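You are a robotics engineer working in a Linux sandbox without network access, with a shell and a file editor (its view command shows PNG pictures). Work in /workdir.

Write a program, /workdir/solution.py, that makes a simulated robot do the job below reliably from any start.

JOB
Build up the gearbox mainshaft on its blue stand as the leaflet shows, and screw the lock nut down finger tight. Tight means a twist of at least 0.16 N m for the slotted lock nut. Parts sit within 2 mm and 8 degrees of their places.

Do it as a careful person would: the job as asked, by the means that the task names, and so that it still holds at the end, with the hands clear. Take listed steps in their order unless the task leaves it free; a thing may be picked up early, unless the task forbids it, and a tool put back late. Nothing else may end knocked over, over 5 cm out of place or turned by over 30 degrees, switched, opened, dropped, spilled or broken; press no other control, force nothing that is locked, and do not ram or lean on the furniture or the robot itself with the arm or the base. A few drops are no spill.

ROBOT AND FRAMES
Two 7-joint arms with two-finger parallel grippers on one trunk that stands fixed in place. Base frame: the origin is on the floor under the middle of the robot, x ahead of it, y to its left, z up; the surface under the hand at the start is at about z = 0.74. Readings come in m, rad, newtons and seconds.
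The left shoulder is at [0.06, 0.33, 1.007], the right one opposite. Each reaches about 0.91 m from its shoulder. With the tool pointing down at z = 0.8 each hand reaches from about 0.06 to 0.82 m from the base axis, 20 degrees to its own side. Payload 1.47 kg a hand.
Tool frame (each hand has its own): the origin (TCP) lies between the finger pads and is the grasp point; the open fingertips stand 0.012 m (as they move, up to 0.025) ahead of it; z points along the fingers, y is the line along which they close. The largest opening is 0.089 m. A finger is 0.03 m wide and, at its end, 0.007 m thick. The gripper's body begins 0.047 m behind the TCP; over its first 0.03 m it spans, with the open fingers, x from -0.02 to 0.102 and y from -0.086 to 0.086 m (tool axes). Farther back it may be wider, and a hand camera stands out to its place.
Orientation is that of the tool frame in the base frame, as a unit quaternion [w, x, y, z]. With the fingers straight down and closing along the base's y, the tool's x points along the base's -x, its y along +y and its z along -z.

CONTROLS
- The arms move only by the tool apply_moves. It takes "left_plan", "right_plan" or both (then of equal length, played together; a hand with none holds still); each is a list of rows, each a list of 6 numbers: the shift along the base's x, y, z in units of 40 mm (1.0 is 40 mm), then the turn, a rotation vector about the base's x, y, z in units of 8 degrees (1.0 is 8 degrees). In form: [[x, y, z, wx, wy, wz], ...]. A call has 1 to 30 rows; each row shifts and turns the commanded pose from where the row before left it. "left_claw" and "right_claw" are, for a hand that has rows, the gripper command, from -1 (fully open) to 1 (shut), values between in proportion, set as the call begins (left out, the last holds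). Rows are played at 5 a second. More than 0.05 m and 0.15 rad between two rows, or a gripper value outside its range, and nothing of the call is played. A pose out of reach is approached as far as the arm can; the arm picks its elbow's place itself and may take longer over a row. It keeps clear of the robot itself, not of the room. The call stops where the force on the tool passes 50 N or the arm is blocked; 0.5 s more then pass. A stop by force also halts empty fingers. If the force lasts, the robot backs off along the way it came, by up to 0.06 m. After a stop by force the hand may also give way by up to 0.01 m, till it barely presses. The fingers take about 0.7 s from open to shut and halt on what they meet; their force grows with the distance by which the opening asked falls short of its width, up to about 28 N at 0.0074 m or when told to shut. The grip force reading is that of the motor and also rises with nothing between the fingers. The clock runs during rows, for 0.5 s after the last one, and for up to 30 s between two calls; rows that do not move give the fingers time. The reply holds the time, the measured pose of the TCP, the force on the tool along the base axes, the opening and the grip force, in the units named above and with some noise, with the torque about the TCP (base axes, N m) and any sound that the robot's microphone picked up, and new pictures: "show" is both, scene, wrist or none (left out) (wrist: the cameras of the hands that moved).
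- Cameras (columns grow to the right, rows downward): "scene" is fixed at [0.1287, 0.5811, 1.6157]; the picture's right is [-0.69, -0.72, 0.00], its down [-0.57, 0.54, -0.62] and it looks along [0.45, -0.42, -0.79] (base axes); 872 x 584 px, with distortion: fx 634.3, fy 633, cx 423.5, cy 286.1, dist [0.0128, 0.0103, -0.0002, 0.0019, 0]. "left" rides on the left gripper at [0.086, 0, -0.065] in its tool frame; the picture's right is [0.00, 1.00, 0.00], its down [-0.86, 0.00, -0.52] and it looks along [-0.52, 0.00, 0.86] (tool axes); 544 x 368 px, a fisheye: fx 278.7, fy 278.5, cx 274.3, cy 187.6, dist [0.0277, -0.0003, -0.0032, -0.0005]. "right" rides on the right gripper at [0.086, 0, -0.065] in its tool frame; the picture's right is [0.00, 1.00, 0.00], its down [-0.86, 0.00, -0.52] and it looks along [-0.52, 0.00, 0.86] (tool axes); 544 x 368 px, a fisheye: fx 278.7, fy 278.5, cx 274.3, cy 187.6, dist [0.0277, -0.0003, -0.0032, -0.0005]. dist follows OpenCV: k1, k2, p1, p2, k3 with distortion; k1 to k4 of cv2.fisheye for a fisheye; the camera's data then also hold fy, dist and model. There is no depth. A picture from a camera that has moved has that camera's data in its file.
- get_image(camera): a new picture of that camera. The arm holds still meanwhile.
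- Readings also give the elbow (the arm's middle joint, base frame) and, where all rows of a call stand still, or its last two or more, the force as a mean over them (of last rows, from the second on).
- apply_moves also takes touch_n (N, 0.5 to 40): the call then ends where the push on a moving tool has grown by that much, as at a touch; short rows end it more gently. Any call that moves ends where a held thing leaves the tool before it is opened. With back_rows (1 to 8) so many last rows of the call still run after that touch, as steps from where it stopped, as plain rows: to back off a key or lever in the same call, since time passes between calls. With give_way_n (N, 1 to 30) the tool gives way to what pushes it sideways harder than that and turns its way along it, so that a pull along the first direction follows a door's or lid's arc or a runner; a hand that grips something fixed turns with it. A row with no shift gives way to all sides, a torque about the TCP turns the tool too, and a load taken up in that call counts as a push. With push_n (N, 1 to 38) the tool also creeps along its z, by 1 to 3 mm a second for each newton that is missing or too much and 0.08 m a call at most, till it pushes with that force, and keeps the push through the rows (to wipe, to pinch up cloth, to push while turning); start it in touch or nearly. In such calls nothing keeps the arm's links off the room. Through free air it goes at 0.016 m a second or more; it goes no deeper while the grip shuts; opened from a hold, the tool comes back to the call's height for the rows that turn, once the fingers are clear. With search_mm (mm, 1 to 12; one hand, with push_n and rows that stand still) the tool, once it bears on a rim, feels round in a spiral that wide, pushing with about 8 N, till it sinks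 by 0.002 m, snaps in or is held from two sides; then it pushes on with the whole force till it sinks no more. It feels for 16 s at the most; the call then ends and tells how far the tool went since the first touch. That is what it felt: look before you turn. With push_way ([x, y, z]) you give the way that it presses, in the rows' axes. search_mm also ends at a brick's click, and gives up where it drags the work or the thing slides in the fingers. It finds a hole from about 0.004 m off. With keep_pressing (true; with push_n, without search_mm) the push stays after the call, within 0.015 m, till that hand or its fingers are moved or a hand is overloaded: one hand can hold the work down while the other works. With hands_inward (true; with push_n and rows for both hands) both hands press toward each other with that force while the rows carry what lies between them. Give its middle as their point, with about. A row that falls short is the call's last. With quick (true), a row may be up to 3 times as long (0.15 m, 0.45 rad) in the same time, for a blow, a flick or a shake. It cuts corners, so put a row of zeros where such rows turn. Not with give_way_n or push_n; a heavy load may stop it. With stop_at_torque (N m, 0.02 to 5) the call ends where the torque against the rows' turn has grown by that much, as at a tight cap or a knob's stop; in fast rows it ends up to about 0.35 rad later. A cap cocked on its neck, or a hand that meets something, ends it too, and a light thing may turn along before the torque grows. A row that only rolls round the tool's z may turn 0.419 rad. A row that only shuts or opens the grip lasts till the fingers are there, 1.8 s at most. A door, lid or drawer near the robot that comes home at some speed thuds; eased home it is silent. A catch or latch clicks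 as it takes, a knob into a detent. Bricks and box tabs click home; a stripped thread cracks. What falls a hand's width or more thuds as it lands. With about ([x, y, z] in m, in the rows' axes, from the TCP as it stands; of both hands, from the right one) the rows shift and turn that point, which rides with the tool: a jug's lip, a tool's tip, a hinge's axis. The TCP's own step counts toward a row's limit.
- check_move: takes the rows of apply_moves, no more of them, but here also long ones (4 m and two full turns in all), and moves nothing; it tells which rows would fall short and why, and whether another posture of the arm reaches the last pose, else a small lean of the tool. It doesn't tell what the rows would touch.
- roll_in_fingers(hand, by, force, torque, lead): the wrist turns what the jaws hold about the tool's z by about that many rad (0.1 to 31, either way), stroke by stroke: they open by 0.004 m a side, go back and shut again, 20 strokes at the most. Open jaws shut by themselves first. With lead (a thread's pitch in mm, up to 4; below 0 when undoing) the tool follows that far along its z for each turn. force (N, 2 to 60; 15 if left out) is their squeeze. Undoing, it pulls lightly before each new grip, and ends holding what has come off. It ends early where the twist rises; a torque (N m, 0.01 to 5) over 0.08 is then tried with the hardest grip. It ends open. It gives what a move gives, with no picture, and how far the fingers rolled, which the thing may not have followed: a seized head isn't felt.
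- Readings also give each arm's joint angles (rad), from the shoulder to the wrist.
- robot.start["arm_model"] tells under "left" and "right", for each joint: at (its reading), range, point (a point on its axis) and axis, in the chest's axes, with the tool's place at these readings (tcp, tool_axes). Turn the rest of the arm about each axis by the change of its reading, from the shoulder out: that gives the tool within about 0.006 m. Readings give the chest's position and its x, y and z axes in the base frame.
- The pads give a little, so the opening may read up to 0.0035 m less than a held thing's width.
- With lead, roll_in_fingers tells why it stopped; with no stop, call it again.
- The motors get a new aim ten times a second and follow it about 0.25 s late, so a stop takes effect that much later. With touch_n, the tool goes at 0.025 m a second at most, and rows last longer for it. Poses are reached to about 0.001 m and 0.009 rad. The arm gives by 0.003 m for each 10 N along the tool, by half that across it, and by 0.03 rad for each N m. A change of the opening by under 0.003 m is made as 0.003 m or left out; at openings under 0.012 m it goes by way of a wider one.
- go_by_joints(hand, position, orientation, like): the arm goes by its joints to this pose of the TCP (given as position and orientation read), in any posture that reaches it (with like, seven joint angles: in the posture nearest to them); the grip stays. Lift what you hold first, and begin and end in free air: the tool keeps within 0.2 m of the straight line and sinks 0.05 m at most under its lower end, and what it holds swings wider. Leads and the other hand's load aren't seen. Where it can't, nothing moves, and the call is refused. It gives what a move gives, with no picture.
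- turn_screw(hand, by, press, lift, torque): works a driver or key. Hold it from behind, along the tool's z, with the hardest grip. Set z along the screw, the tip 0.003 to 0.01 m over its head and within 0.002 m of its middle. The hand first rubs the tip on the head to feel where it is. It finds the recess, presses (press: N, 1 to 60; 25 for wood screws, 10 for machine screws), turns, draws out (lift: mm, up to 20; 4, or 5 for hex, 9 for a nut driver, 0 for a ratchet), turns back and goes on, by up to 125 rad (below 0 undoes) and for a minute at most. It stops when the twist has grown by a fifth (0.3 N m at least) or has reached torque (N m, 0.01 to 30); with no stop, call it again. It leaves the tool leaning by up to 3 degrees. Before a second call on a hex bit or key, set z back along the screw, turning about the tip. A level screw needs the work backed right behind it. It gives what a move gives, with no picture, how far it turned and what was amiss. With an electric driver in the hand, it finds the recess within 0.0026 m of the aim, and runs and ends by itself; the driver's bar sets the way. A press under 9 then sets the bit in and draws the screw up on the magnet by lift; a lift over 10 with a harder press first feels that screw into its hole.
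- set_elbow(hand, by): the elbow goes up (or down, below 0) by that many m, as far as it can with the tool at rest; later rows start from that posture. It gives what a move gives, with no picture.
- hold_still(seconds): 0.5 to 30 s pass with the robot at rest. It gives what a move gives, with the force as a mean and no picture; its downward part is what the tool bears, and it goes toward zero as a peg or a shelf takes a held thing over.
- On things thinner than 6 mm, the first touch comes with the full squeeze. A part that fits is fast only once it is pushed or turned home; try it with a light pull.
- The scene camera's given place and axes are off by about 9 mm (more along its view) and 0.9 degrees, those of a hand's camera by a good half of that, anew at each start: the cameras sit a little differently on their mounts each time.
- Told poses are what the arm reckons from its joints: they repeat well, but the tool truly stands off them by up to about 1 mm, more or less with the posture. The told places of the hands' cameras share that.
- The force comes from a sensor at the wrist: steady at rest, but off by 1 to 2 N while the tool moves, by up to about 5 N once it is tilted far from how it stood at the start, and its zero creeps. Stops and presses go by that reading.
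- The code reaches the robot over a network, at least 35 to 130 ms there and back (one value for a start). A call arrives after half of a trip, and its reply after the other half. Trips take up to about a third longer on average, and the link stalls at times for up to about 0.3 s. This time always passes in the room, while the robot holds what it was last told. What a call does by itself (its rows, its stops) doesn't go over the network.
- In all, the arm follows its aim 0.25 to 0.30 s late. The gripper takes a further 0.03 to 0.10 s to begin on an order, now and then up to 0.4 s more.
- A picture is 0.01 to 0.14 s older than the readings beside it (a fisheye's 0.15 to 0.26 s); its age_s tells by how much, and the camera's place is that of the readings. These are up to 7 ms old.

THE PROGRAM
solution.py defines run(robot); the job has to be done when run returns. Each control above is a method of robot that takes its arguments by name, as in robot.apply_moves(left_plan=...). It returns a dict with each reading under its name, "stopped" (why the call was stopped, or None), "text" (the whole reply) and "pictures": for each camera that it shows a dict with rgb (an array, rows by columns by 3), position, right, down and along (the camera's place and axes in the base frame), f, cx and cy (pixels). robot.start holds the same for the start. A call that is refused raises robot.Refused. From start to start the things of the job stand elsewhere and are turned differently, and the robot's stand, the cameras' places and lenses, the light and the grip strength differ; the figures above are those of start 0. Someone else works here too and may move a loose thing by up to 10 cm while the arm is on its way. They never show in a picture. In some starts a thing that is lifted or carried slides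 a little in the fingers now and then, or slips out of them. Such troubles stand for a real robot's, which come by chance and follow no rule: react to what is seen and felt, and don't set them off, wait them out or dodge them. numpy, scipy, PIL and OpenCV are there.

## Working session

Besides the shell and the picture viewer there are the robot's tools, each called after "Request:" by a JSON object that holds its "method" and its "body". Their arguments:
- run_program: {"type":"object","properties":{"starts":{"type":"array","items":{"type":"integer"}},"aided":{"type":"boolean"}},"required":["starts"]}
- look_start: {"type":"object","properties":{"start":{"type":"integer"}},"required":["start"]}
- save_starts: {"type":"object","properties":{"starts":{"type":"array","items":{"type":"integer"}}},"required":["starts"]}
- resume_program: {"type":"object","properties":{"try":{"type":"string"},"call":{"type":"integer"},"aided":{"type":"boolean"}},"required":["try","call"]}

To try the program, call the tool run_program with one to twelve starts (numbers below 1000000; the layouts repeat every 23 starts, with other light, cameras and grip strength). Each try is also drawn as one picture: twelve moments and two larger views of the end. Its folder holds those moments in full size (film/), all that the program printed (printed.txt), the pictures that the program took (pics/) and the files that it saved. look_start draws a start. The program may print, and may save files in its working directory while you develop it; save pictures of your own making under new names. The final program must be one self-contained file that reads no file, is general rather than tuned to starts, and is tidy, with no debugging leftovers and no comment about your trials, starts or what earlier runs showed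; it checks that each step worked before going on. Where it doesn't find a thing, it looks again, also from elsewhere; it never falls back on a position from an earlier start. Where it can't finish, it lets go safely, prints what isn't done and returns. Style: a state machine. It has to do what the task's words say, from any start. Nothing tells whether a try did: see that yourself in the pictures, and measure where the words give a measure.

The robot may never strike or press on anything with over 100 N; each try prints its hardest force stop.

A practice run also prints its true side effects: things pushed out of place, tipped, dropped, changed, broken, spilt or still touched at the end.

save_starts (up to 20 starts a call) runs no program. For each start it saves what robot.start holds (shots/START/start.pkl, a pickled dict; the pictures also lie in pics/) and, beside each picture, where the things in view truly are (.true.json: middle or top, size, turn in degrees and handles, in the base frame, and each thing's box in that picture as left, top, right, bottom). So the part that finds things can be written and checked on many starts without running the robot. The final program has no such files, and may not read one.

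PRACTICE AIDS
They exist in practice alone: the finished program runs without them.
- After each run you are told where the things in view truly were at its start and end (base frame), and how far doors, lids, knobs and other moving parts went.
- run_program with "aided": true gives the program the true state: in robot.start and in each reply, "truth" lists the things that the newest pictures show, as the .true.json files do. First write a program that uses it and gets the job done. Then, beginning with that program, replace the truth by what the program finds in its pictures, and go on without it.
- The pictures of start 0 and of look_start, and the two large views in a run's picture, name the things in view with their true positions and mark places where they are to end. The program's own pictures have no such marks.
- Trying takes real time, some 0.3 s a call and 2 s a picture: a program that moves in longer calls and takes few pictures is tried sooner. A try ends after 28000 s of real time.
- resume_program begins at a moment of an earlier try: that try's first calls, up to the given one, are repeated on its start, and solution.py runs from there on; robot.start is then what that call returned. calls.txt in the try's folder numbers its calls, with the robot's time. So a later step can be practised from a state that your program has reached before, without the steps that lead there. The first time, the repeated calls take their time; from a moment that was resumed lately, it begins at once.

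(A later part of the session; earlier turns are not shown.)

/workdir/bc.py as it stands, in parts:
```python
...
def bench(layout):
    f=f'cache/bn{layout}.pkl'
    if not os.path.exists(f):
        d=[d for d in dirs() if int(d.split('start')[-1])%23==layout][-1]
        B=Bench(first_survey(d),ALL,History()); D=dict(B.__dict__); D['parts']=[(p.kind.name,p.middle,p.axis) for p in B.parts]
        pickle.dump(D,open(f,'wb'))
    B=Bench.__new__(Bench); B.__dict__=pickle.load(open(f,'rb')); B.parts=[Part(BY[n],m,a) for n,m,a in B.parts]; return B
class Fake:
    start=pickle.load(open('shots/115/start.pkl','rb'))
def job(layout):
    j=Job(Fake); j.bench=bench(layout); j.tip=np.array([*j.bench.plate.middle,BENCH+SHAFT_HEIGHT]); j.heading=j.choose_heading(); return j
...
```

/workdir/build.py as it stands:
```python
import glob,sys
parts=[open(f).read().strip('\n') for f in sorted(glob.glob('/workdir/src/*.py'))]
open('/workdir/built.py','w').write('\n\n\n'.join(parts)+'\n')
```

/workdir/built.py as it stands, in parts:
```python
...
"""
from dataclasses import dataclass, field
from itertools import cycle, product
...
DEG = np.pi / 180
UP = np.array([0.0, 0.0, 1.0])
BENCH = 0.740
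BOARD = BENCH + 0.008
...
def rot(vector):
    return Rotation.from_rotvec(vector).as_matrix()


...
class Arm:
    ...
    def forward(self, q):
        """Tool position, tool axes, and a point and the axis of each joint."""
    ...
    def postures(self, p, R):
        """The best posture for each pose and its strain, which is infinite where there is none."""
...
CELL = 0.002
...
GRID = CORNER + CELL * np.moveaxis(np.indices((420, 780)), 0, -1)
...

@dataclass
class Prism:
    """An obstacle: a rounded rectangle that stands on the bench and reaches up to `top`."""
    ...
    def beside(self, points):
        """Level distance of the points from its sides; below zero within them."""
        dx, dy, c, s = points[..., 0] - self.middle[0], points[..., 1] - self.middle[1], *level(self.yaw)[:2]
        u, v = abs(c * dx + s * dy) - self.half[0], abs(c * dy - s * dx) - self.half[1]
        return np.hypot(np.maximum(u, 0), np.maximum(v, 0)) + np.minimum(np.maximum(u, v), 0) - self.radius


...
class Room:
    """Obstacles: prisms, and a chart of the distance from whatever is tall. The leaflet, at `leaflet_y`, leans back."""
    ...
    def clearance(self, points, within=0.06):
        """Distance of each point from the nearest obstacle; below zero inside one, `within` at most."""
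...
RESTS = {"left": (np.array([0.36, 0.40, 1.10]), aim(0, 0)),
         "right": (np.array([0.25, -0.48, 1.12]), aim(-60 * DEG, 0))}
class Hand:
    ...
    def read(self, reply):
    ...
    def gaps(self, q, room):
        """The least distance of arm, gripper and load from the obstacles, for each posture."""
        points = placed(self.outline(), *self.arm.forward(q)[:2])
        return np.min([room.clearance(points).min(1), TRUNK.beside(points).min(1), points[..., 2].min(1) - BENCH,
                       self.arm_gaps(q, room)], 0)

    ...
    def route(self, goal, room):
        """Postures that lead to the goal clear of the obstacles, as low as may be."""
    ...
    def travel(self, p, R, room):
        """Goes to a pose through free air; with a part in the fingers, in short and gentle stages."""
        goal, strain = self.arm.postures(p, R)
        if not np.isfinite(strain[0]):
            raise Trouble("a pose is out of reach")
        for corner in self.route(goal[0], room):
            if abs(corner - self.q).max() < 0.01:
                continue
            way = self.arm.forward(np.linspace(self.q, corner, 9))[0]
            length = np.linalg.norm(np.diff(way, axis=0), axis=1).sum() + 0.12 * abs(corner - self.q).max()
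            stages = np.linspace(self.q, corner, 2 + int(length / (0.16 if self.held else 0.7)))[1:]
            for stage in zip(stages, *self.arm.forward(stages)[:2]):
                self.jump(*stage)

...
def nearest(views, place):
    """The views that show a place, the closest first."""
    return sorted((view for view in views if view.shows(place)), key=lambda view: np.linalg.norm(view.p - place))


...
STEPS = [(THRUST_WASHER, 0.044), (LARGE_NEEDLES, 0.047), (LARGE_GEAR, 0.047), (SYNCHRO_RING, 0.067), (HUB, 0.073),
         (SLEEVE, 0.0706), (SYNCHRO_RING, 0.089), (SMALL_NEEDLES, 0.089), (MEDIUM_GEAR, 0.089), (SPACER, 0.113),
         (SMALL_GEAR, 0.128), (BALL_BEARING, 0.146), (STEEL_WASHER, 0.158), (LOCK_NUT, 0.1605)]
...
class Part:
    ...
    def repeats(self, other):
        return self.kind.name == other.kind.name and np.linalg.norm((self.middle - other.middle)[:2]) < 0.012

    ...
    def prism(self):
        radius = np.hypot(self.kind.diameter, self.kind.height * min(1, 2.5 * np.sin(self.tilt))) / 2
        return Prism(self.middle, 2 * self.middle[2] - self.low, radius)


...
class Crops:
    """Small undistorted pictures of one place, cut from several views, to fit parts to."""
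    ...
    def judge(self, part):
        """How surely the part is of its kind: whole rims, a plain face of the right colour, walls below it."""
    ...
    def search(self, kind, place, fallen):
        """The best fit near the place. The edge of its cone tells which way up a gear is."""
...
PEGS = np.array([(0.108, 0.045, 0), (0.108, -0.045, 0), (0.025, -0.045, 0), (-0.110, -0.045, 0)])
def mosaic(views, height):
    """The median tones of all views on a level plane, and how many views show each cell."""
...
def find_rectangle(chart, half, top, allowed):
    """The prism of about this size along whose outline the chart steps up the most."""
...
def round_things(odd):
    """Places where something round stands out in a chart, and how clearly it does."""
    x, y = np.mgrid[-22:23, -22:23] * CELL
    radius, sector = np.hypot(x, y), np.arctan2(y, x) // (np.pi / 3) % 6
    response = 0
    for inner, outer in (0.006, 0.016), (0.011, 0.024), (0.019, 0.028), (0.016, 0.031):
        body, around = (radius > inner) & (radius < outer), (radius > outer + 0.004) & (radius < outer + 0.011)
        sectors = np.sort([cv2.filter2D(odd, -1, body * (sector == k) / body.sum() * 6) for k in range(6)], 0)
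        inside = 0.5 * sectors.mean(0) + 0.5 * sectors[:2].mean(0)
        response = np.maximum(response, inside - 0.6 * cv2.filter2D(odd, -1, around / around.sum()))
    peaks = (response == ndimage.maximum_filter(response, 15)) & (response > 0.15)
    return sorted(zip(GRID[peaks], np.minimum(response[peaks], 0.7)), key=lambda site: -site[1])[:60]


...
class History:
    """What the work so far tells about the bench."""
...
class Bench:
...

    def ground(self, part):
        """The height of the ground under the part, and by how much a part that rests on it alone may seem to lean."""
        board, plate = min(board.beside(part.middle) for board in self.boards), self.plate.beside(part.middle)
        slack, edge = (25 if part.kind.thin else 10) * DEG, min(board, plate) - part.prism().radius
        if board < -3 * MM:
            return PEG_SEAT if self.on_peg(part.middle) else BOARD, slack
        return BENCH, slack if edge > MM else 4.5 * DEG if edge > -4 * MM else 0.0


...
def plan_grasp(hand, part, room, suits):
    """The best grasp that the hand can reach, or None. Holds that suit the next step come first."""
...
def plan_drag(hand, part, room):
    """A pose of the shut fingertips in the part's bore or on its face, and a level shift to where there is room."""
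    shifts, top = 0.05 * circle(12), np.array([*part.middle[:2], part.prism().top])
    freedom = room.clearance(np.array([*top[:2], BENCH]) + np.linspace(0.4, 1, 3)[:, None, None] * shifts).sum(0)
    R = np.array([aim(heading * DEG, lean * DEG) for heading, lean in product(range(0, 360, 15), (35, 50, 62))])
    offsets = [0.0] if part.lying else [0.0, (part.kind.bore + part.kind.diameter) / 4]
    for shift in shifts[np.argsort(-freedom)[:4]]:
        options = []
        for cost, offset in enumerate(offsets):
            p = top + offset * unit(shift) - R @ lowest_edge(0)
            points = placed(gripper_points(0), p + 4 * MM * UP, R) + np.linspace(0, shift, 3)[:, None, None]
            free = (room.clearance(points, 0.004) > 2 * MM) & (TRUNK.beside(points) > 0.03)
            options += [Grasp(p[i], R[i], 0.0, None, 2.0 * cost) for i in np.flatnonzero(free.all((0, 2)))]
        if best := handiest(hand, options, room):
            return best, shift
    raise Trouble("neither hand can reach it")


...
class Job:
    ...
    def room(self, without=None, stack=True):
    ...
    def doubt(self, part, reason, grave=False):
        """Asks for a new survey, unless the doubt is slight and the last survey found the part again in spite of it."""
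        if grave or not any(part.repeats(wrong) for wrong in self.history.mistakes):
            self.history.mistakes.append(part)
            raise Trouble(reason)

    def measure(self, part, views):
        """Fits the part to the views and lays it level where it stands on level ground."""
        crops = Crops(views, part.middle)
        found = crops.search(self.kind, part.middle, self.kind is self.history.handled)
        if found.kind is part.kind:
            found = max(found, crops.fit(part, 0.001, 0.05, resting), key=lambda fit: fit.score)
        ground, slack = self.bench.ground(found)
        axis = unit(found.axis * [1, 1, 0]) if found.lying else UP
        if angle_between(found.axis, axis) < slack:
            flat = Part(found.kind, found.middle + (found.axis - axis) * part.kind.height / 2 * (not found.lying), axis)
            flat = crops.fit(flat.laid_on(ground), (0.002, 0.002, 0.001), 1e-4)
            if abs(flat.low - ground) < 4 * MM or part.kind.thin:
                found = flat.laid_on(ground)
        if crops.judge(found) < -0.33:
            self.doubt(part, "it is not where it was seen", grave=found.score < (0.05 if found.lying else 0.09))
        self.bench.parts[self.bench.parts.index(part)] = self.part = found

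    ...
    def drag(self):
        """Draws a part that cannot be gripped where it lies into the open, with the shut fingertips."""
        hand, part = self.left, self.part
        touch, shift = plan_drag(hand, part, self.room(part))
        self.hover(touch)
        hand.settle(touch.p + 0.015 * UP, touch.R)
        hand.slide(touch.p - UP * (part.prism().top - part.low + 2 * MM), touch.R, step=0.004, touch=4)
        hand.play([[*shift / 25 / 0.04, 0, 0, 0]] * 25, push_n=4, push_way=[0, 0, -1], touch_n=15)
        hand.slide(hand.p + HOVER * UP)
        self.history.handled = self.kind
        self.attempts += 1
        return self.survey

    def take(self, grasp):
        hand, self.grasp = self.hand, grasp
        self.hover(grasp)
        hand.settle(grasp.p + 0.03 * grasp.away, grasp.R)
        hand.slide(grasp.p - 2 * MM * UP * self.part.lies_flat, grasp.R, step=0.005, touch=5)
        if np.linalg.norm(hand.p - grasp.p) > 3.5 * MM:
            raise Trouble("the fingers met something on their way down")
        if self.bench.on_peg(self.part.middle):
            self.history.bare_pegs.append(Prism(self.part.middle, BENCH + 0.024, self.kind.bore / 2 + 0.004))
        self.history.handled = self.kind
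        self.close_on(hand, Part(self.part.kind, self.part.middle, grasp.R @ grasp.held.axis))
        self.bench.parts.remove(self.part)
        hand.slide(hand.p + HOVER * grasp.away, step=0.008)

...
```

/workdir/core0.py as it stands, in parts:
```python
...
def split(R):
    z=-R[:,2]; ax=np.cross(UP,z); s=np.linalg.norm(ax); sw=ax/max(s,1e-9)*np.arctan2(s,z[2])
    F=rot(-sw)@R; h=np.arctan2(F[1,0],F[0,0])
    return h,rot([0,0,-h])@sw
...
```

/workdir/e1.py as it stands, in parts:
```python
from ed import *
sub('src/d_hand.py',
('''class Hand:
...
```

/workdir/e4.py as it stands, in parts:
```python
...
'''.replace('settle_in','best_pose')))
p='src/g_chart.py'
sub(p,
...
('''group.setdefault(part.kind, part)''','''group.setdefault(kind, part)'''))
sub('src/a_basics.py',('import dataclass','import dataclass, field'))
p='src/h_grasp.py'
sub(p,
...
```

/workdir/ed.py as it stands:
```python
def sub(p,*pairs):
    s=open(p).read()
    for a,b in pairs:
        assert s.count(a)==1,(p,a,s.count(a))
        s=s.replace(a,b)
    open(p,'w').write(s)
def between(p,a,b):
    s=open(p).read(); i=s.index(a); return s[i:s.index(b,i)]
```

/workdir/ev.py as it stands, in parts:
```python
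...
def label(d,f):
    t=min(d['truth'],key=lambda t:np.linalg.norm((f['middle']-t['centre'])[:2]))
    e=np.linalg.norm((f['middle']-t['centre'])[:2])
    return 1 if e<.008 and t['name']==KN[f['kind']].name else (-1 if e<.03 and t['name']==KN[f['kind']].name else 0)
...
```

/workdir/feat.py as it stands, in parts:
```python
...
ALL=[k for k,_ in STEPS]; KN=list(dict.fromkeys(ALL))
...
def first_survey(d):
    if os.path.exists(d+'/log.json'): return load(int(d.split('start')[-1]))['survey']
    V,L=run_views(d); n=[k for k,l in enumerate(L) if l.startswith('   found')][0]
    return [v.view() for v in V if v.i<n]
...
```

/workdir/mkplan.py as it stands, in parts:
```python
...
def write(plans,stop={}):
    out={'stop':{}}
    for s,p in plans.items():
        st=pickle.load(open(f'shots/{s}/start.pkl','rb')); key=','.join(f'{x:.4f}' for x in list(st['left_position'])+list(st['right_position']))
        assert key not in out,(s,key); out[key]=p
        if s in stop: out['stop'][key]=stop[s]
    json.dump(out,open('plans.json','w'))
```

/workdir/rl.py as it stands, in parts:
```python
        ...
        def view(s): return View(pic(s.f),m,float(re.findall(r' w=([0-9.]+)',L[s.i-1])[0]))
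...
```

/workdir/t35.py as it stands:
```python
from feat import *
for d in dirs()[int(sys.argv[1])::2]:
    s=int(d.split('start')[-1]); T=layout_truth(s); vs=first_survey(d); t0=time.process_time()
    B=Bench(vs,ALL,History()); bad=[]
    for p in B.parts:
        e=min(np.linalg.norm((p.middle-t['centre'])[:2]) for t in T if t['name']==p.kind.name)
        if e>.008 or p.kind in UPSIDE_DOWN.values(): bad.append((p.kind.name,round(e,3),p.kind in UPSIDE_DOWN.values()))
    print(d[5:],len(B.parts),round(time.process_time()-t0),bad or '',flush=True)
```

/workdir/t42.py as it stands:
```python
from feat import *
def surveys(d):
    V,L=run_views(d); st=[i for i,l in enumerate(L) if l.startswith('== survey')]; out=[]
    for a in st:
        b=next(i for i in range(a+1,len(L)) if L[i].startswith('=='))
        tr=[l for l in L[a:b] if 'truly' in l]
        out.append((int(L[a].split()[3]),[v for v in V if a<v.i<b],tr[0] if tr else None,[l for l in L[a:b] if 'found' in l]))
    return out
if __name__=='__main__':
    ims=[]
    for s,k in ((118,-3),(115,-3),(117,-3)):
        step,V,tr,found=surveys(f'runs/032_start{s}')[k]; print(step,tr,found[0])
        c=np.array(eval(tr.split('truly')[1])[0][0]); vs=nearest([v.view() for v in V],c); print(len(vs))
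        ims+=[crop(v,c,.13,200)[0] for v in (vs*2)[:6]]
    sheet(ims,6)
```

View /workdir/v/m.jpg

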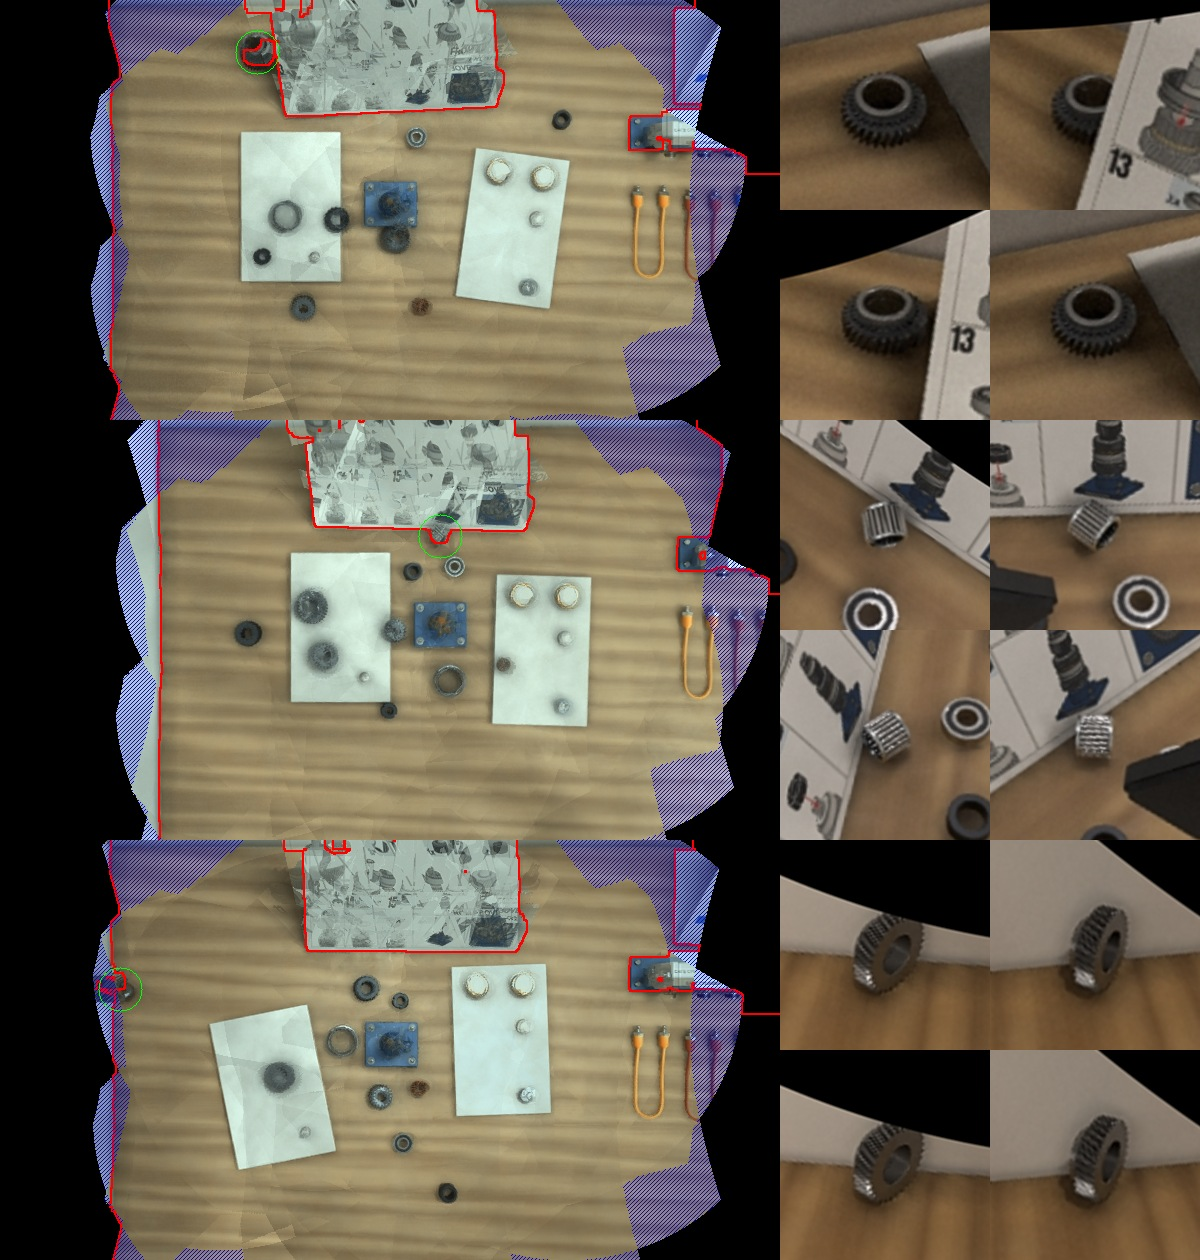

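```bash
cd /workdir; grep -B9 -A5 'passed its limit' runs/033_start115/log.txt | cut -c1-200 | head -20; echo; grep -A8 '== drag step 2 large gear attempts 6' runs/033_start125/log.txt | cut -c1-300 | tail -6; grep -n 'history' src/i_job.py | cut -c1-150
```

```text
   grasp left lean 58 open 0.056 cost 0.67 p [0.7557 0.1464 0.7684] y [-1.    0.04 -0.  ]
  #838 t=1202.3 l apply_ {'left_claw': -0.26126126126126126, 'd': [0.0, 0.0, 0.0, 0.0, 0.0, 0.0], 'n': 1} -> p=[0.7431 0.2518 0.8055] w=0.0557 F=[ 0.4 -0.4  0.1] T=[ 0.09  0.11 -0.03] 
  #839 t=1204.0 l go_by_ {} -> p=[0.7555 0.1464 0.8242] w=0.0557 F=[ 1.3 -0.1 -0.3] T=[ 0.    0.16 -0.19] 
  #840 t=1205.0 l hold_s {'seconds': 0.5} -> p=[0.7557 0.1471 0.8234] w=0.0557 F=[ 0.7 -0.3  0.1] T=[ 0.06  0.1  -0.11] 
  #841 image left (pic 141)
   measure ball bearing at [0.7552 0.1358 0.746 ] tilt 0.0 score 0.48 | err [0.2 0.8 0. ] true tilt 0 yaw -119.0
   grasp left lean 50 open 0.056 cost 0.73 p [0.7508 0.1297 0.7698] y [ 0.82 -0.57  0.  ]
  #842 t=1206.3 l apply_ {'left_claw': -0.26126126126126126, 'd': [0.0, 0.0, 0.0, 0.0, 0.0, 0.0], 'n': 1} -> p=[0.7557 0.1471 0.8234] w=0.0557 F=[ 1.1  0.  -0.1] T=[ 0.02  0.14 -0.15] 
  #843 t=1209.4 l go_by_ {} -> p=[0.7544 0.1458 0.9206] w=0.0557 F=[1.1 0.  0.4] T=[ 0.09  0.14 -0.16] 
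  #844 t=1212.2 l go_by_ {} -> p=[0.671  0.1324 0.8762] w=0.0557 F=[-0.2 -1.1 -0.2] T=[ 0.14  0.06 -0.01] stopped (left hand): the force on the tool passed its limit at 58 N (the readings are from aft
!! pick: stopped on the way: stopped (left hand): the force on the tool passed its limit at 58 N (the readings are from after the stop); the commanded pose is now the measured one
== recover step 11 ball bearing attempts 2 t=1212 cpu=195 real=1771
  #845 t=1214.0 l apply_ {'left_claw': -0.5247747747747746, 'd': [0.0, 0.0, 0.0, 0.0, 0.0, 0.0], 'n': 1} -> p=[0.6697 0.1319 0.878 ] w=0.0675 F=[ 0.6 -0.2 -0.6] T=[0.02 0.13 0.  ]  stops so far=1, the
== survey step 11 ball bearing attempts 2 t=1214 cpu=195 real=1775
  #846 t=1215.0 l apply_ {'left_claw': -1.0, 'd': [0.0, 0.0, 0.0, 0.0, 0.0, 0.0], 'n': 1} -> p=[0.6697 0.1319 0.878 ] w=0.0889 F=[ 0.8 -0.2 -0.4] T=[ 0.03  0.14 -0.01]  stops so far=1, the hardest at 
  #847 t=1216.1 l go_by_ {} -> p=[0.6697 0.1329 0.907 ] w=0.0889 F=[ 0.7 -0.1 -0.5] T=[0.02 0.12 0.  ]  stops so far=1, the hardest at 58 N

  #477 t=776.7 l apply_ {'d': [-0.1, 0.7, -39.9, -0.1, 0.0, -0.2], 'n': 3} -> p=[0.9169 0.4709 0.8052] w=0.0000 F=[-0.2  1.8  1.1] T=[-0.08  0.12 -0.21] 
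  #478 t=778.7 l apply_ {'touch_n': 4, 'd': [0.3, 0.2, -42.6, -0.1, -0.2, 0.3], 'n': 11} -> p=[0.9172 0.4721 0.7857] w=0.0000 F=[-0.1  1.7  2. ] T=[-0.04  0.23 -0.19] stopped in row 7 (left hand): the force on the tool changed by as much as was asked; the commanded pose now lies on the row's line, a
  #479 t=779.8 l apply_ {'touch_n': 4, 'd': [-0.0, -1.0, -23.1, -0.2, -0.2, 0.2], 'n': 6} -> p=[0.9176 0.4715 0.7855] w=0.0000 F=[-0.5  1.9  2.3] T=[-0.06  0.16 -0.19] stopped in row 2 (left hand): the force on the tool changed by as much as was asked; the commanded pose now lies on the row's line, 
  #480 t=785.4 l apply_ {'push_n': 4, 'push_way': [0, 0, -1], 'touch_n': 15, 'd': [-25.0, 43.3, 0.0, 0.0, 0.0, 0.0], 'n': 25} -> p=[0.8925 0.5141 0.7689] w=0.0000 F=[-0.3  1.7  1.7] T=[-0.06  0.19 -0.19] 
  #481 t=786.6 l apply_ {'d': [0.0, 0.0, 55.0, 0.0, 0.0, 0.0], 'n': 2} -> p=[0.8919 0.514  0.8231] w=0.0000 F=[-0.3  1.6  1.6] T=[-0.06  0.18 -0.17] 
== survey step 2 large gear attempts 7 t=787 cpu=209 real=1241
27:        self.history = History()
61:        prisms += [peg for peg in self.history.bare_pegs if without is None or peg.beside(without.middle) > 0]
93:        self.bench = Bench(views, [kind for kind, _ in STEPS[self.step:]], self.history)
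148:        if grave or not any(part.repeats(wrong) for wrong in self.history.mistakes):
149:            self.history.mistakes.append(part)
155:        found = crops.search(self.kind, part.middle, self.kind is self.history.handled)
222:        self.history.handled = self.kind
234:            self.history.bare_pegs.append(Prism(self.part.middle, BENCH + 0.024, self.kind.bore / 2 + 0.004))
235:        self.history.handled = self.kind
249:            self.history.mistakes.append(part)
```

```bash
cd /workdir; for f in runs/032*/log.txt; do awk '/inject drag/{print; f=1} f&&/push_n/{print "   ", $0} f&&/truly/{print; f=0}' $f | sed -E "s/'push_way.*'d'://; s/ w=.*T=/ /" | cut -c1-170; done; grep -E '^ *(839|843|844)[ .:]' runs/033_start115/calls.txt | cut -c1-600; ls runs/033_start115 | head
```

```text
** inject drag large gear [0.5601 0.4136 0.761 ]
      #224 t=362.2 l apply_ {'push_n': 4,  [0.0, 50.0, 0.0, 0.0, 0.0, 0.0], 'n': 25} -> p=[0.5604 0.4654 0.786 ] [ 0.1   0.02 -0.04] 
   truly [([0.559, 0.453, 0.759], 11, -25.0)]
** inject drag brass synchro ring [0.4387 0.1288 0.743 ]
      #637 t=996.1 l apply_ {'push_n': 4,  [43.3, 25.0, 0.0, 0.0, 0.0, 0.0], 'n': 25} -> p=[0.4822 0.1547 0.7679] [ 0.12  0.21 -0.12] 
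   truly [([0.64, 0.127, 0.81], 0, 128.0), ([0.469, 0.141, 0.743], 0, -147.0)]
** inject drag splined hub [0.5271 0.1796 0.748 ]
      #308 t=473.1 l apply_ {'push_n': 4,  [-0.0, -50.0, 0.0, 0.0, 0.0, 0.0], 'n': 25} -> p=[0.5279 0.131  0.7808] [ 0.1  -0.09  0.02] 
   truly [([0.525, 0.135, 0.748], 0, -90.0)]
** inject drag bronze thrust washer [0.3596 0.1679 0.7415]
      #143 t=243.3 l apply_ {'push_n': 4,  [0.0, 50.0, 0.0, 0.0, 0.0, 0.0], 'n': 25} -> p=[0.36   0.2191 0.7686] [-0.01  0.08 -0.05] 
   truly [([0.357, 0.208, 0.741], 0, -132.0)]
** inject drag small needle bearing [0.3744 0.0174 0.76  ]
      #698 t=1088.3 l apply_ {'push_n': 4,  [0.0, 50.0, 0.0, 0.0, 0.0, 0.0], 'n': 25} -> p=[0.381  0.0739 0.7857] [-0.11  0.04 -0.02] 
   truly [([0.375, 0.048, 0.752], 0, 36.0)]
** inject drag ball bearing [ 0.6266 -0.2626  0.746 ]
      #1068 t=1615.5 l apply_ {'push_n': 4,  [50.0, 0.0, 0.0, 0.0, 0.0, 0.0], 'n': 25} -> p=[ 0.6445 -0.2624  0.7731] [-0.17  0.02 -0.04]  left hand out of reach, approac
   truly [([0.646, -0.265, 0.746], 0, -11.0)]
839 1204.0 s go_by_joints
843 1209.4 s go_by_joints
844 1212.2 s go_by_joints
calls.txt
film
film.png
log.txt
pics
printed.txt
solution.py
```

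```bash
cd /workdir; cat > t49.py <<'EOF'
from bc import *
j=job(10); a=j.left.arm; print(a.limits.T); P=a.points
q=np.array([[0,1.,0,e,0,.5,0] for e in (0,.2,.3,.4,.55,.8)]); tcp,tool,pts,_=a.forward(q)
print(np.linalg.norm(pts[:,5]-pts[:,1],axis=1),np.linalg.norm(tcp-pts[:,5],axis=1),pts[0,1])
for x in (.9,.91,.92,.93,.944):
    part=Part(LARGE_GEAR,np.array([x,.445,.753]),UP); j.step=2; j.bench.parts=[]
    g=plan_grasp(j.left,part,j.room(),j.suits); g2=plan_grasp(j.left,part,Room([]),j.suits); print(x,g and (g.cost,g.held.axis),g2 and (g2.cost,g2.held.axis))
EOF
python3 t49.py; grep -h 'out of reach' runs/0[23]*/log.txt | sed -E 's/.*-> //' | cut -c1-330 | awk 'NR%3==1' | head -8
```

```text
[[-3.054 -2.025 -3.054 -0.052 -3.054 -1.658 -3.054]
 [ 3.054  2.059  3.054  3.159  3.054  3.107  3.054]]
[0.636 0.646 0.648 0.649 0.647 0.636] [0.258 0.258 0.258 0.258 0.258 0.258] [0.06  0.33  1.007]
0.9 None (np.float64(0.5605271635954558), array([ 0.766,  0.   , -0.643]))
0.91 None (np.float64(0.6947509522012691), array([ 0.848,  0.   , -0.53 ]))
0.92 None (np.float64(0.9666099771343865), array([ 0.848,  0.   , -0.53 ]))
0.93 None (np.float64(1.5423101790541784), array([ 0.927,  0.   , -0.375]))
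0.944 None None
p=[0.6399 0.0853 0.962 ] w=0.0668 F=[0.3 0.2 0. ] T=[-0.01  0.03 -0.05]  left hand out of reach, approached as far as the arm can=row 8 (row 8: joint 7 at its end (1 is at the shoulder); short by 0.001 m and 0.07 rad)
>> TROUBLE a move fell short: out of reach
p=[0.6388 0.1752 0.9511] w=0.0598 F=[-1.2  0.5  0.4] T=[-0.09 -0.18 -0.01]  left hand out of reach, approached as far as the arm can=row 2 (row 2: joint 7 at its end (1 is at the shoulder); short by 0.022 m and 0.017 rad)
p=[0.6389 0.076  0.9428] w=0.0592 F=[ 1.3 -0.2  0.7] T=[ 0.01  0.23 -0.07]  left hand out of reach, approached as far as the arm can=row 1 (row 1: joint 7 at its end (1 is at the shoulder); short by 0.009 m and 0.0 rad)
!! recover: a move fell short: out of reach
p=[0.6366 0.0728 0.9636] w=0.0888 F=[ 1.2 -0.5  0.3] T=[ 0.04  0.21 -0.06]  left hand out of reach, approached as far as the arm can=row 1 (row 1: joint 7 at its end (1 is at the shoulder); short by 0.004 m and 0.0 rad)
!! recover: a move fell short: out of reach
!! set_aside: a move went out of reach
```

```bash
cd /workdir; cat > t50.py <<'EOF'
from bc import *
j=job(0); h=j.left; j.step=11; j.bench.parts=[Part(BALL_BEARING,np.array([.7552,.1358,.746]),UP)]; room=j.room(); h.width=.0557
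def R_of(y,lean):
    return min((aim(a*DEG,lean*DEG) for a in range(0,360,5)),key=lambda R:np.linalg.norm(R[:,1]-y))
R0,R1=R_of([-1,.04,0],58),R_of([.82,-.57,0],50)
h.q=h.arm.postures(np.array([.7557,.1471,.8234]),R0)[0][0]; goal=h.arm.postures(np.array([.7508,.1297,.8248]),R1)[0][0]
way=[h.q]+h.route(goal,room); print(j.tip)
for a,b in zip(way,way[1:]):
    print('leg',a,b)
    Q=np.linspace(a,b,13); 
    if abs(a-b).max()>1:
        for q,p,g in zip(Q,h.arm.forward(Q)[0],h.gaps(Q,room)): print('   ',p,round(g,3))
EOF
python3 t50.py; cat runs/033_start115/pics/$(ls runs/033_start115/pics | grep left.json | tail -1) | head -c 600
```

```text
[0.639 0.177 0.916]
leg [-0.014  1.155  0.     0.915  1.063  1.326 -2.01 ] [-0.022  1.005 -0.     0.919  1.034  1.405 -1.884]
leg [-0.022  1.005 -0.     0.919  1.034  1.405 -1.884] [ 0.528  0.864  0.     0.971 -0.902  1.339  1.724]
    [0.756 0.147 0.923] 0.031
    [0.738 0.138 0.901] 0.027
    [0.723 0.134 0.882] 0.025
    [0.712 0.134 0.868] 0.026
    [0.704 0.138 0.858] 0.015
    [0.7   0.143 0.854] 0.011
    [0.7   0.149 0.855] 0.014
    [0.704 0.154 0.862] 0.02
    [0.711 0.157 0.875] 0.027
    [0.72  0.157 0.892] 0.034
    [0.73  0.153 0.915] 0.044
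    [0.741 0.144 0.943] 0.056
    [0.751 0.13  0.975] 0.06
leg [ 0.528  0.864  0.     0.971 -0.902  1.339  1.724] [ 0.512  1.034  0.     1.07  -0.977  1.168  1.942]
{"position": [0.6404, 0.18, 1.065], "right": [-0.985, 0.1725, -0.0015], "down": [0.1632, 0.9297, -0.3299], "along": [-0.0555, -0.3252, -0.944], "f": 278.7, "cx": 274.3, "cy": 187.6, "fy": 278.5, "dist": [0.0277, -0.0003, -0.0032, -0.0005], "model": "fisheye", "age_s": 0.173}
```

```bash
cd /workdir; cat > e5.py <<'EOF'
from ed import *
import re
s=open('src/g_chart.py').read(); i=s.index('@dataclass\nclass History'); k=s.index('    def ground(self, part):')
s=s[:i]+'''def unlikeness(tones, others, brightness=0.8):
    return np.linalg.norm((tones - others) * np.stack(np.broadcast_arrays(brightness, 2.5, 5), -1), axis=-1)


class Bench:
    """What stands on the bench: the stand's plate, the boards, tall things, the parts and other small things."""

    def __init__(self, views):
        self.backdrop, count = mosaic(views, BOARD)     # infinite where a part has been taken away
        x, y, blueness = GRID[..., 0], GRID[..., 1], self.backdrop[..., 1]
        blue = ndimage.grey_closing(np.clip(blueness / 0.25 - 2.4, 0, 1), 11)
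        self.plate = find_rectangle(blue, (0.045, 0.052), BENCH + 0.013, (count > 1) & (x < 0.8))
        stand, pale = self.plate.beside(GRID), np.clip(blueness / 0.3 - 0.3, 0, 1)
        self.boards = [find_rectangle(pale, (0.15, 0.098), BOARD, (stand < 0.3) & (x < 0.75) & (side > 0.1))
                       for side in (y - self.plate.middle[1], self.plate.middle[1] - y)]
        self.pegs = (PEGS @ rot(UP * self.boards[1].yaw).T)[:, :2] + self.boards[1].middle

        foreign = (pale > 0.5) & (self.off_boards(GRID) > 0.006) & (stand > 0.006)
        foreign = ndimage.binary_opening(foreign | (count == 0) & ((y > 0.5) | (x > 0.7)), np.ones((5, 5)))
        labels, number = ndimage.label(foreign)
        large = ndimage.sum(foreign, labels, np.arange(number + 1)) * CELL ** 2 > 0.007
        tall = ndimage.binary_opening(large[labels], np.ones((9, 9)))
        self.tall = np.float32(CELL * (ndimage.distance_transform_edt(~tall) - ndimage.distance_transform_edt(tall)))

        self.parts, self.clutter, self.bare_pegs = [], [], []
        self.mistakes = []      # parts that were not found where a survey had put them

    def off_boards(self, places):
        return np.minimum(*(board.beside(places) for board in self.boards))

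    def on_peg(self, place):
        return np.linalg.norm(self.pegs - place[:2], axis=1).min() < 0.012

    def note_taken(self, part):
        self.backdrop[part.prism().beside(GRID) < 0.004] = np.inf
        if self.on_peg(part.middle):
            self.bare_pegs.append(Prism(part.middle, BENCH + 0.024, part.kind.bore / 2 + 0.004))

    def find_parts(self, views, kinds):
        """Seeks these kinds where round things are, and the first of them above all where something has changed."""
        tones, boards, odd = mosaic(views, BOARD)[0], self.off_boards(GRID), 0
        white = np.median(tones[boards < -0.01], 0)
        for layer in tones, mosaic(views, BENCH + 0.023)[0]:
            share = np.where(abs(boards) < 0.012, np.clip(layer[..., 1] / white[1], 0, 1), boards < 0)
            odd = odd + np.clip(unlikeness(layer, share[..., None] * white, 0.8 + share) - 0.18, 0, 0.6)
        x, y = GRID[..., 0], GRID[..., 1]
        clear = (self.tall > np.where(y > 0.6, 0.03, 0.008)) & (self.plate.beside(GRID) > 0.002) & (x < 0.92)
        things = [thing for thing in round_things(odd * clear * (x > 0.23)) if not self.on_peg(thing[0])]
        things += [(peg, 0.5) for peg in self.pegs]
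        new = np.clip(2 * unlikeness(tones, self.backdrop) - 0.5, 0, odd) * (self.tall > 0) * (x > 0.23) * (x < 0.99)
        changes = round_things(new * (np.linalg.norm(GRID - self.plate.middle, axis=-1) > 0.035))
        self.parts = share_out(kinds, [*self.fits(views, things, dict.fromkeys(kinds), fallen=False),
                                       *self.fits(views, changes, kinds[:1], fallen=True)])
        self.clutter = [Prism(site, BENCH + 0.024, 0.013) for site, _ in things
                        if all(part.prism().beside(site) > 0.008 for part in self.parts)]

    def fits(self, views, sites, kinds, fallen):
        """Fits each of the kinds at each of the sites, and scores how likely it is to be there."""
        for site, clearness in sites:
            place = np.array([*site, BENCH + 0.02])
            near = nearest(views, place)
            if len(near) < 2:
                continue
            crops = Crops(near[:5], place)
            for kind in kinds:
                part = crops.search(kind, site, fallen)
                part.score = crops.judge(part) + 0.3 * clearness - 0.3 * (0 if part.lying else min(part.tilt, 0.5))
                part.score += 0.2 + 0.15 * clearness if fallen else -0.25 * (part.kind is not kind)
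                if self.on_peg(part.middle):
                    bare = any(peg.beside(part.middle) < 0 for peg in self.bare_pegs)
                    part.score += 0.25 if kind.thin and not bare else -0.25
                part.score -= 0.18 * sum(part.repeats(wrong) for wrong in self.mistakes)
                yield part

'''+s[k:]
s=s.replace('''def unlikeness(''','''def share_out(kinds, fits):
    """One fit for each of the kinds, no two in one place, so that all together score the most."""
    groups = []
    for part in sorted(fits, key=lambda part: -part.score):
        group = next((g for g in groups if np.linalg.norm((g[None].middle - part.middle)[:2]) < 0.026), None)
        if group is None:
            groups.append(group := {None: part})
        group.setdefault(part.kind.name, part)
    scores = np.array([[group[kind.name].score if kind.name in group else -9 for group in groups] for kind in kinds])
    return [groups[j][kinds[i].name] for i, j in zip(*linear_sum_assignment(-scores)) if scores[i, j] > -9]


def unlikeness(''',1)
s=s.replace('board, plate = min(board.beside(part.middle) for board in self.boards), self.plate.beside(part.middle)','board, plate = self.off_boards(part.middle), self.plate.beside(part.middle)')
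s=s.replace('''    x, y = np.mgrid[-22:23, -22:23] * CELL
''','''    odd, (x, y) = np.float32(odd), np.mgrid[-22:23, -22:23] * CELL
''')
open('src/g_chart.py','w').write(s)
sub('src/a_basics.py',('dataclass, field','dataclass'))
sub('src/d_hand.py',('''            way = self.arm.forward(np.linspace(self.q, corner, 9))[0]
            length = np.linalg.norm(np.diff(way, axis=0), axis=1).sum() + 0.12 * abs(corner - self.q).max()
            stages = np.linspace(self.q, corner, 2 + int(length / (0.16 if self.held else 0.7)))[1:]
''','''            way, turn = self.arm.forward(np.linspace(self.q, corner, 9))[0], abs(corner - self.q).max()
            length = np.linalg.norm(np.diff(way, axis=0), axis=1).sum() + 0.12 * turn
            stages = np.linspace(self.q, corner, 2 + int(max(turn, length / (0.16 if self.held else 0.7))))[1:]
'''),('"""Goes to a pose through free air; with a part in the fingers, in short and gentle stages."""','"""Goes to a pose through free air, in stages that keep to the route; in short ones with a part in hand."""'))
sub('src/h_grasp.py',('''    freedom = room.clearance(np.array([*top[:2], BENCH]) + np.linspace(0.4, 1, 3)[:, None, None] * shifts).sum(0)
''','''    freedom = room.clearance(np.array([*top[:2], BENCH]) + np.linspace(0.4, 1, 3)[:, None, None] * shifts).sum(0)
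    freedom -= 0.5 * np.linalg.norm((top + shifts - RESTS[hand.side][0])[:, :2], axis=1)
'''),('[0.0, (part.kind.bore + part.kind.diameter) / 4]','[0.0, part.kind.rims[:2].mean()]'))
sub('src/i_job.py',('''        self.history = History()
''',''),('self.history.bare_pegs if','self.bench.bare_pegs if'),
('''        self.bench = Bench(views, [kind for kind, _ in STEPS[self.step:]], self.history)
''','''        if self.feel_error is None:
            self.bench = Bench(views)
        self.bench.find_parts(views, [kind for kind, _ in STEPS[self.step:]])
'''),
('''for wrong in self.history.mistakes):
            self.history.mistakes''','''for wrong in self.bench.mistakes):
            self.bench.mistakes'''),
('self.kind is self.history.handled)','fallen=part.lying or self.attempts > 0)'),
('''        if crops.judge(found) < -0.33:
            self.doubt(part, "it is not where it was seen", grave=found.score < (0.05 if found.lying else 0.09))
''','''        faint = found.score < (0.05 if found.lying else 0.09)
        if faint or crops.judge(found) < -0.33:
            self.doubt(part, "it is not where it was seen", grave=faint)
'''),
('''        self.history.handled = self.kind
        self.attempts += 1
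''','''        self.bench.note_taken(part)
        self.attempts += 1
'''),('push_n=4, push_way=[0, 0, -1], touch_n=15','push_n=7, push_way=[0, 0, -1], touch_n=15'),
('''        if self.bench.on_peg(self.part.middle):
            self.history.bare_pegs.append(Prism(self.part.middle, BENCH + 0.024, self.kind.bore / 2 + 0.004))
        self.history.handled = self.kind
''','''        self.bench.note_taken(self.part)
'''),('self.history.mistakes.append(part)','self.bench.mistakes.append(part)'))
EOF
PYTHONPATH=. python3 e5.py; python3 build.py; awk 'length>120' built.py; grep -n 'history\|History' built.py; grep -h '   measure' runs/02[7-9]*/log.txt runs/03*/log.txt | python3 -c "
import sys,re
from collections import defaultdict
d=defaultdict(list)
for l in sys.stdin:
    m=re.search(r'measure (.*) at .* score (\S+).*err \[(.*)\]',l)
    if m and max(abs(float(x)) for x in m[3].split())<4: d[m[1]].append(float(m[2]))
for k,v in d.items(): print(k,len(v),sorted(v)[:6])
"
```

```text
bronze thrust washer 116 [0.23, 0.3, 0.32, 0.32, 0.32, 0.33]
large needle bearing 87 [0.17, 0.18, 0.19, 0.2, 0.2, 0.21]
large gear 87 [0.08, 0.09, 0.09, 0.11, 0.24, 0.25]
brass synchro ring 171 [0.1, 0.1, 0.13, 0.17, 0.17, 0.2]
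splined hub 83 [0.29, 0.33, 0.4, 0.4, 0.42, 0.43]
grooved sleeve 89 [0.1, 0.13, 0.13, 0.15, 0.18, 0.18]
small needle bearing 73 [0.34, 0.35, 0.37, 0.37, 0.37, 0.38]
medium gear 84 [0.11, 0.16, 0.26, 0.26, 0.28, 0.29]
black spacer 72 [0.25, 0.27, 0.32, 0.34, 0.35, 0.39]
small gear 70 [0.26, 0.28, 0.28, 0.3, 0.3, 0.3]
ball bearing 74 [0.26, 0.27, 0.36, 0.38, 0.39, 0.39]
steel washer 79 [0.12, 0.13, 0.14, 0.15, 0.18, 0.18]
slotted lock nut 72 [0.18, 0.2, 0.26, 0.28, 0.3, 0.32]
```

```bash
cd /workdir; cat > e5.py <<'EOF'
from ed import *
sub('src/i_job.py',('fallen=part.lying or self.attempts > 0)','fallen=part.lying)'),
('''        faint = found.score < (0.05 if found.lying else 0.09)
        if faint or crops.judge(found) < -0.33:
            self.doubt(part, "it is not where it was seen", grave=faint)
''','''        faint, strange = found.score < (0.05 if found.lying else 0.09), crops.judge(found) < -0.33
        if faint or strange:
            self.doubt(part, "it is not where it was seen", grave=faint and strange)
'''))
sub('bc.py',("B=Bench(first_survey(d),ALL,History());","vs=first_survey(d); B=Bench(vs); B.find_parts(vs,ALL);"),("; return B\n","; B.bare_pegs=[]; B.mistakes=[]; return B\n"))
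sub('t35.py',("B=Bench(vs,ALL,History());","B=Bench(vs); B.find_parts(vs,ALL);"))
EOF
PYTHONPATH=. python3 e5.py; python3 build.py
cat > t46.py <<'EOF'
"""Later surveys with truth: is the wanted part found?"""
from t42 import *
D=[d for g in sys.argv[2:] for d in sorted(glob.glob(f'runs/{g}')) if os.path.exists(d+'/log.txt') and open(d+'/log.txt').read().count('truly [')>1]
for d in D[int(sys.argv[1])::2]:
    S=surveys(d); vs=[v.view() for v in S[0][1]]; B=Bench(vs); B.find_parts(vs,ALL); first=list(B.parts); last=[]; n=0
    for step,V,tr,found in S[1:]:
        if not tr or 'None' in tr or last.count(tr)>1: continue
        last.append(tr); T=eval(tr.split('truly')[1]); kind=STEPS[step][0]
        if not T: continue
        for k in ALL[n:step]:
            p=min((p for p in first if p.kind.name==k.name),key=lambda p:np.linalg.norm(p.middle[:2]-B.plate.middle)); first.remove(p); B.note_taken(p)
        n=step; t0=time.process_time()
        B.find_parts([v.view() for v in V],ALL[step:]); P=[p for p in B.parts if p.kind.name==kind.name]
        e=[min(np.linalg.norm(p.middle-t[0]) for t in T) for p in P]
        if max(e)>.006 or P[0].score<.15: print(d[5:],kind.name,T,[(round(x*1e3),round(p.tilt/DEG),round(float(p.score),2),p.kind is not kind) for x,p in zip(e,P)],'BAD'*int(max(e)>.008),round(time.process_time()-t0),flush=True)
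    print(d[5:],len(last),flush=True)
EOF
(python3 t46.py 0 '033*' '032*' > o1.txt 2>&1 & python3 t46.py 1 '033*' '032*' > o2.txt 2>&1; wait; cat o1.txt o2.txt | cut -c1-200)
```

```text
Still running in the background as job /tmp/bash_jobs.1000/00b47639f0f2 (pid 11254).
```

```bash
cd /workdir; cat o1.txt o2.txt | grep -v '^0.._start[0-9]* [0-9]*$' | cut -c1-200;  cat o1.txt o2.txt | grep '^0.._start[0-9]* [0-9]*$' | tr '\n' ' '
```

```text
033_start119 medium gear [([0.656, 0.464, 0.752], 0, 25.0)] [(310, 19, 0.53, True)] BAD 8
033_start119 medium gear [([0.656, 0.464, 0.752], 0, 25.0)] [(406, 2, 0.8, False)] BAD 11
033_start123 ball bearing [([0.427, 0.278, 0.746], 0, 6.0)] [(527, 91, 0.23, False)] BAD 5
033_start125 large gear [([0.946, 0.445, 0.753], 0, 82.0)] [(6, 0, 0.28, True)]  14
033_start116 grooved sleeve [([0.432, 0.136, 0.77], 90, 136.0)] [(1, 90, 0.05, False)]  11
033_start116 grooved sleeve [([0.432, 0.136, 0.77], 90, 136.0)] [(1, 91, 0.07, False)]  13
033_start116 slotted lock nut [([0.624, 0.193, 0.751], 21, 17.0)] [(1, 20, 0.09, False)]  3
033_start118 large gear [([0.4, 0.136, 0.772], 90, -165.0)] [(1, 89, 0.06, False)]  14
033_start118 large gear [([0.4, 0.136, 0.772], 90, -165.0)] [(1, 89, 0.1, False)]  14
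033_start118 medium gear [([0.446, 0.159, 0.769], 90, 15.0)] [(3, 95, -0.03, True)]  8
033_start118 medium gear [([0.446, 0.159, 0.769], 90, 15.0)] [(9, 108, 0.07, True)] BAD 8
033_start118 medium gear [([0.433, 0.168, 0.769], 90, 176.0)] [(1, 90, 0.09, True)]  8
033_start118 medium gear [([0.433, 0.168, 0.769], 90, 176.0)] [(4, 93, -0.03, True)]  8
033_start122 large gear [([0.751, 0.719, 0.772], 90, -125.0)] [(811, 71, -0.23, True)] BAD 18
033_start126 bronze thrust washer [([0.54, 0.028, 0.741], 180, -28.0)] [(1, 2, 0.1, False)]  19
033_start126 large needle bearing [([0.565, 0.076, 0.756], 90, -96.0)] [(204, 93, 0.43, False)] BAD 16
033_start126 large needle bearing [([0.565, 0.076, 0.756], 90, -96.0)] [(204, 94, 0.42, False)] BAD 15
033_start126 brass synchro ring [([0.64, 0.077, 0.81], 0, 157.0), ([0.744, 0.056, 0.743], 0, -98.0)] [(539, 30, -0.11, False)] BAD 11
033_start126 brass synchro ring [([0.64, 0.077, 0.81], 0, 157.0), ([0.744, 0.056, 0.743], 0, -98.0)] [(538, 34, 0.02, False)] BAD 11
033_start126 black spacer [([0.531, 0.09, 0.747], 0, -113.0)] [(52, 1, 0.48, False)] BAD 6
032_start116 grooved sleeve [([0.431, 0.136, 0.77], 90, 134.0)] [(1, 91, 0.08, False)]  10
032_start116 grooved sleeve [([0.431, 0.136, 0.77], 90, 134.0)] [(1, 91, 0.06, False)]  11
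032_start118 large gear [([0.433, 0.139, 0.772], 90, 1.0)] [(1, 91, 0.14, False)]  16
032_start118 large gear [([0.433, 0.139, 0.772], 90, 1.0)] [(1, 89, 0.1, False)]  17
032_start118 medium gear [([0.438, 0.156, 0.769], 90, 16.0)] [(10, 118, 0.09, True)] BAD 9
032_start118 medium gear [([0.438, 0.156, 0.769], 90, 16.0)] [(1, 88, 0.05, True)]  10
032_start120 large needle bearing [([0.397, 0.101, 0.753], 0, -140.0)] [(306, 1, 0.84, False)] BAD 17
033_start115 8 033_start117 5 033_start119 7 033_start121 2 033_start123 6 033_start125 5 032_start115 2 032_start117 5 032_start119 9 032_start228 2 033_start116 3 033_start118 11 033_start120 5 033_start122 3 033_start124 5 033_start126 13 032_start116 6 032_start118 4 032_start120 5 
```

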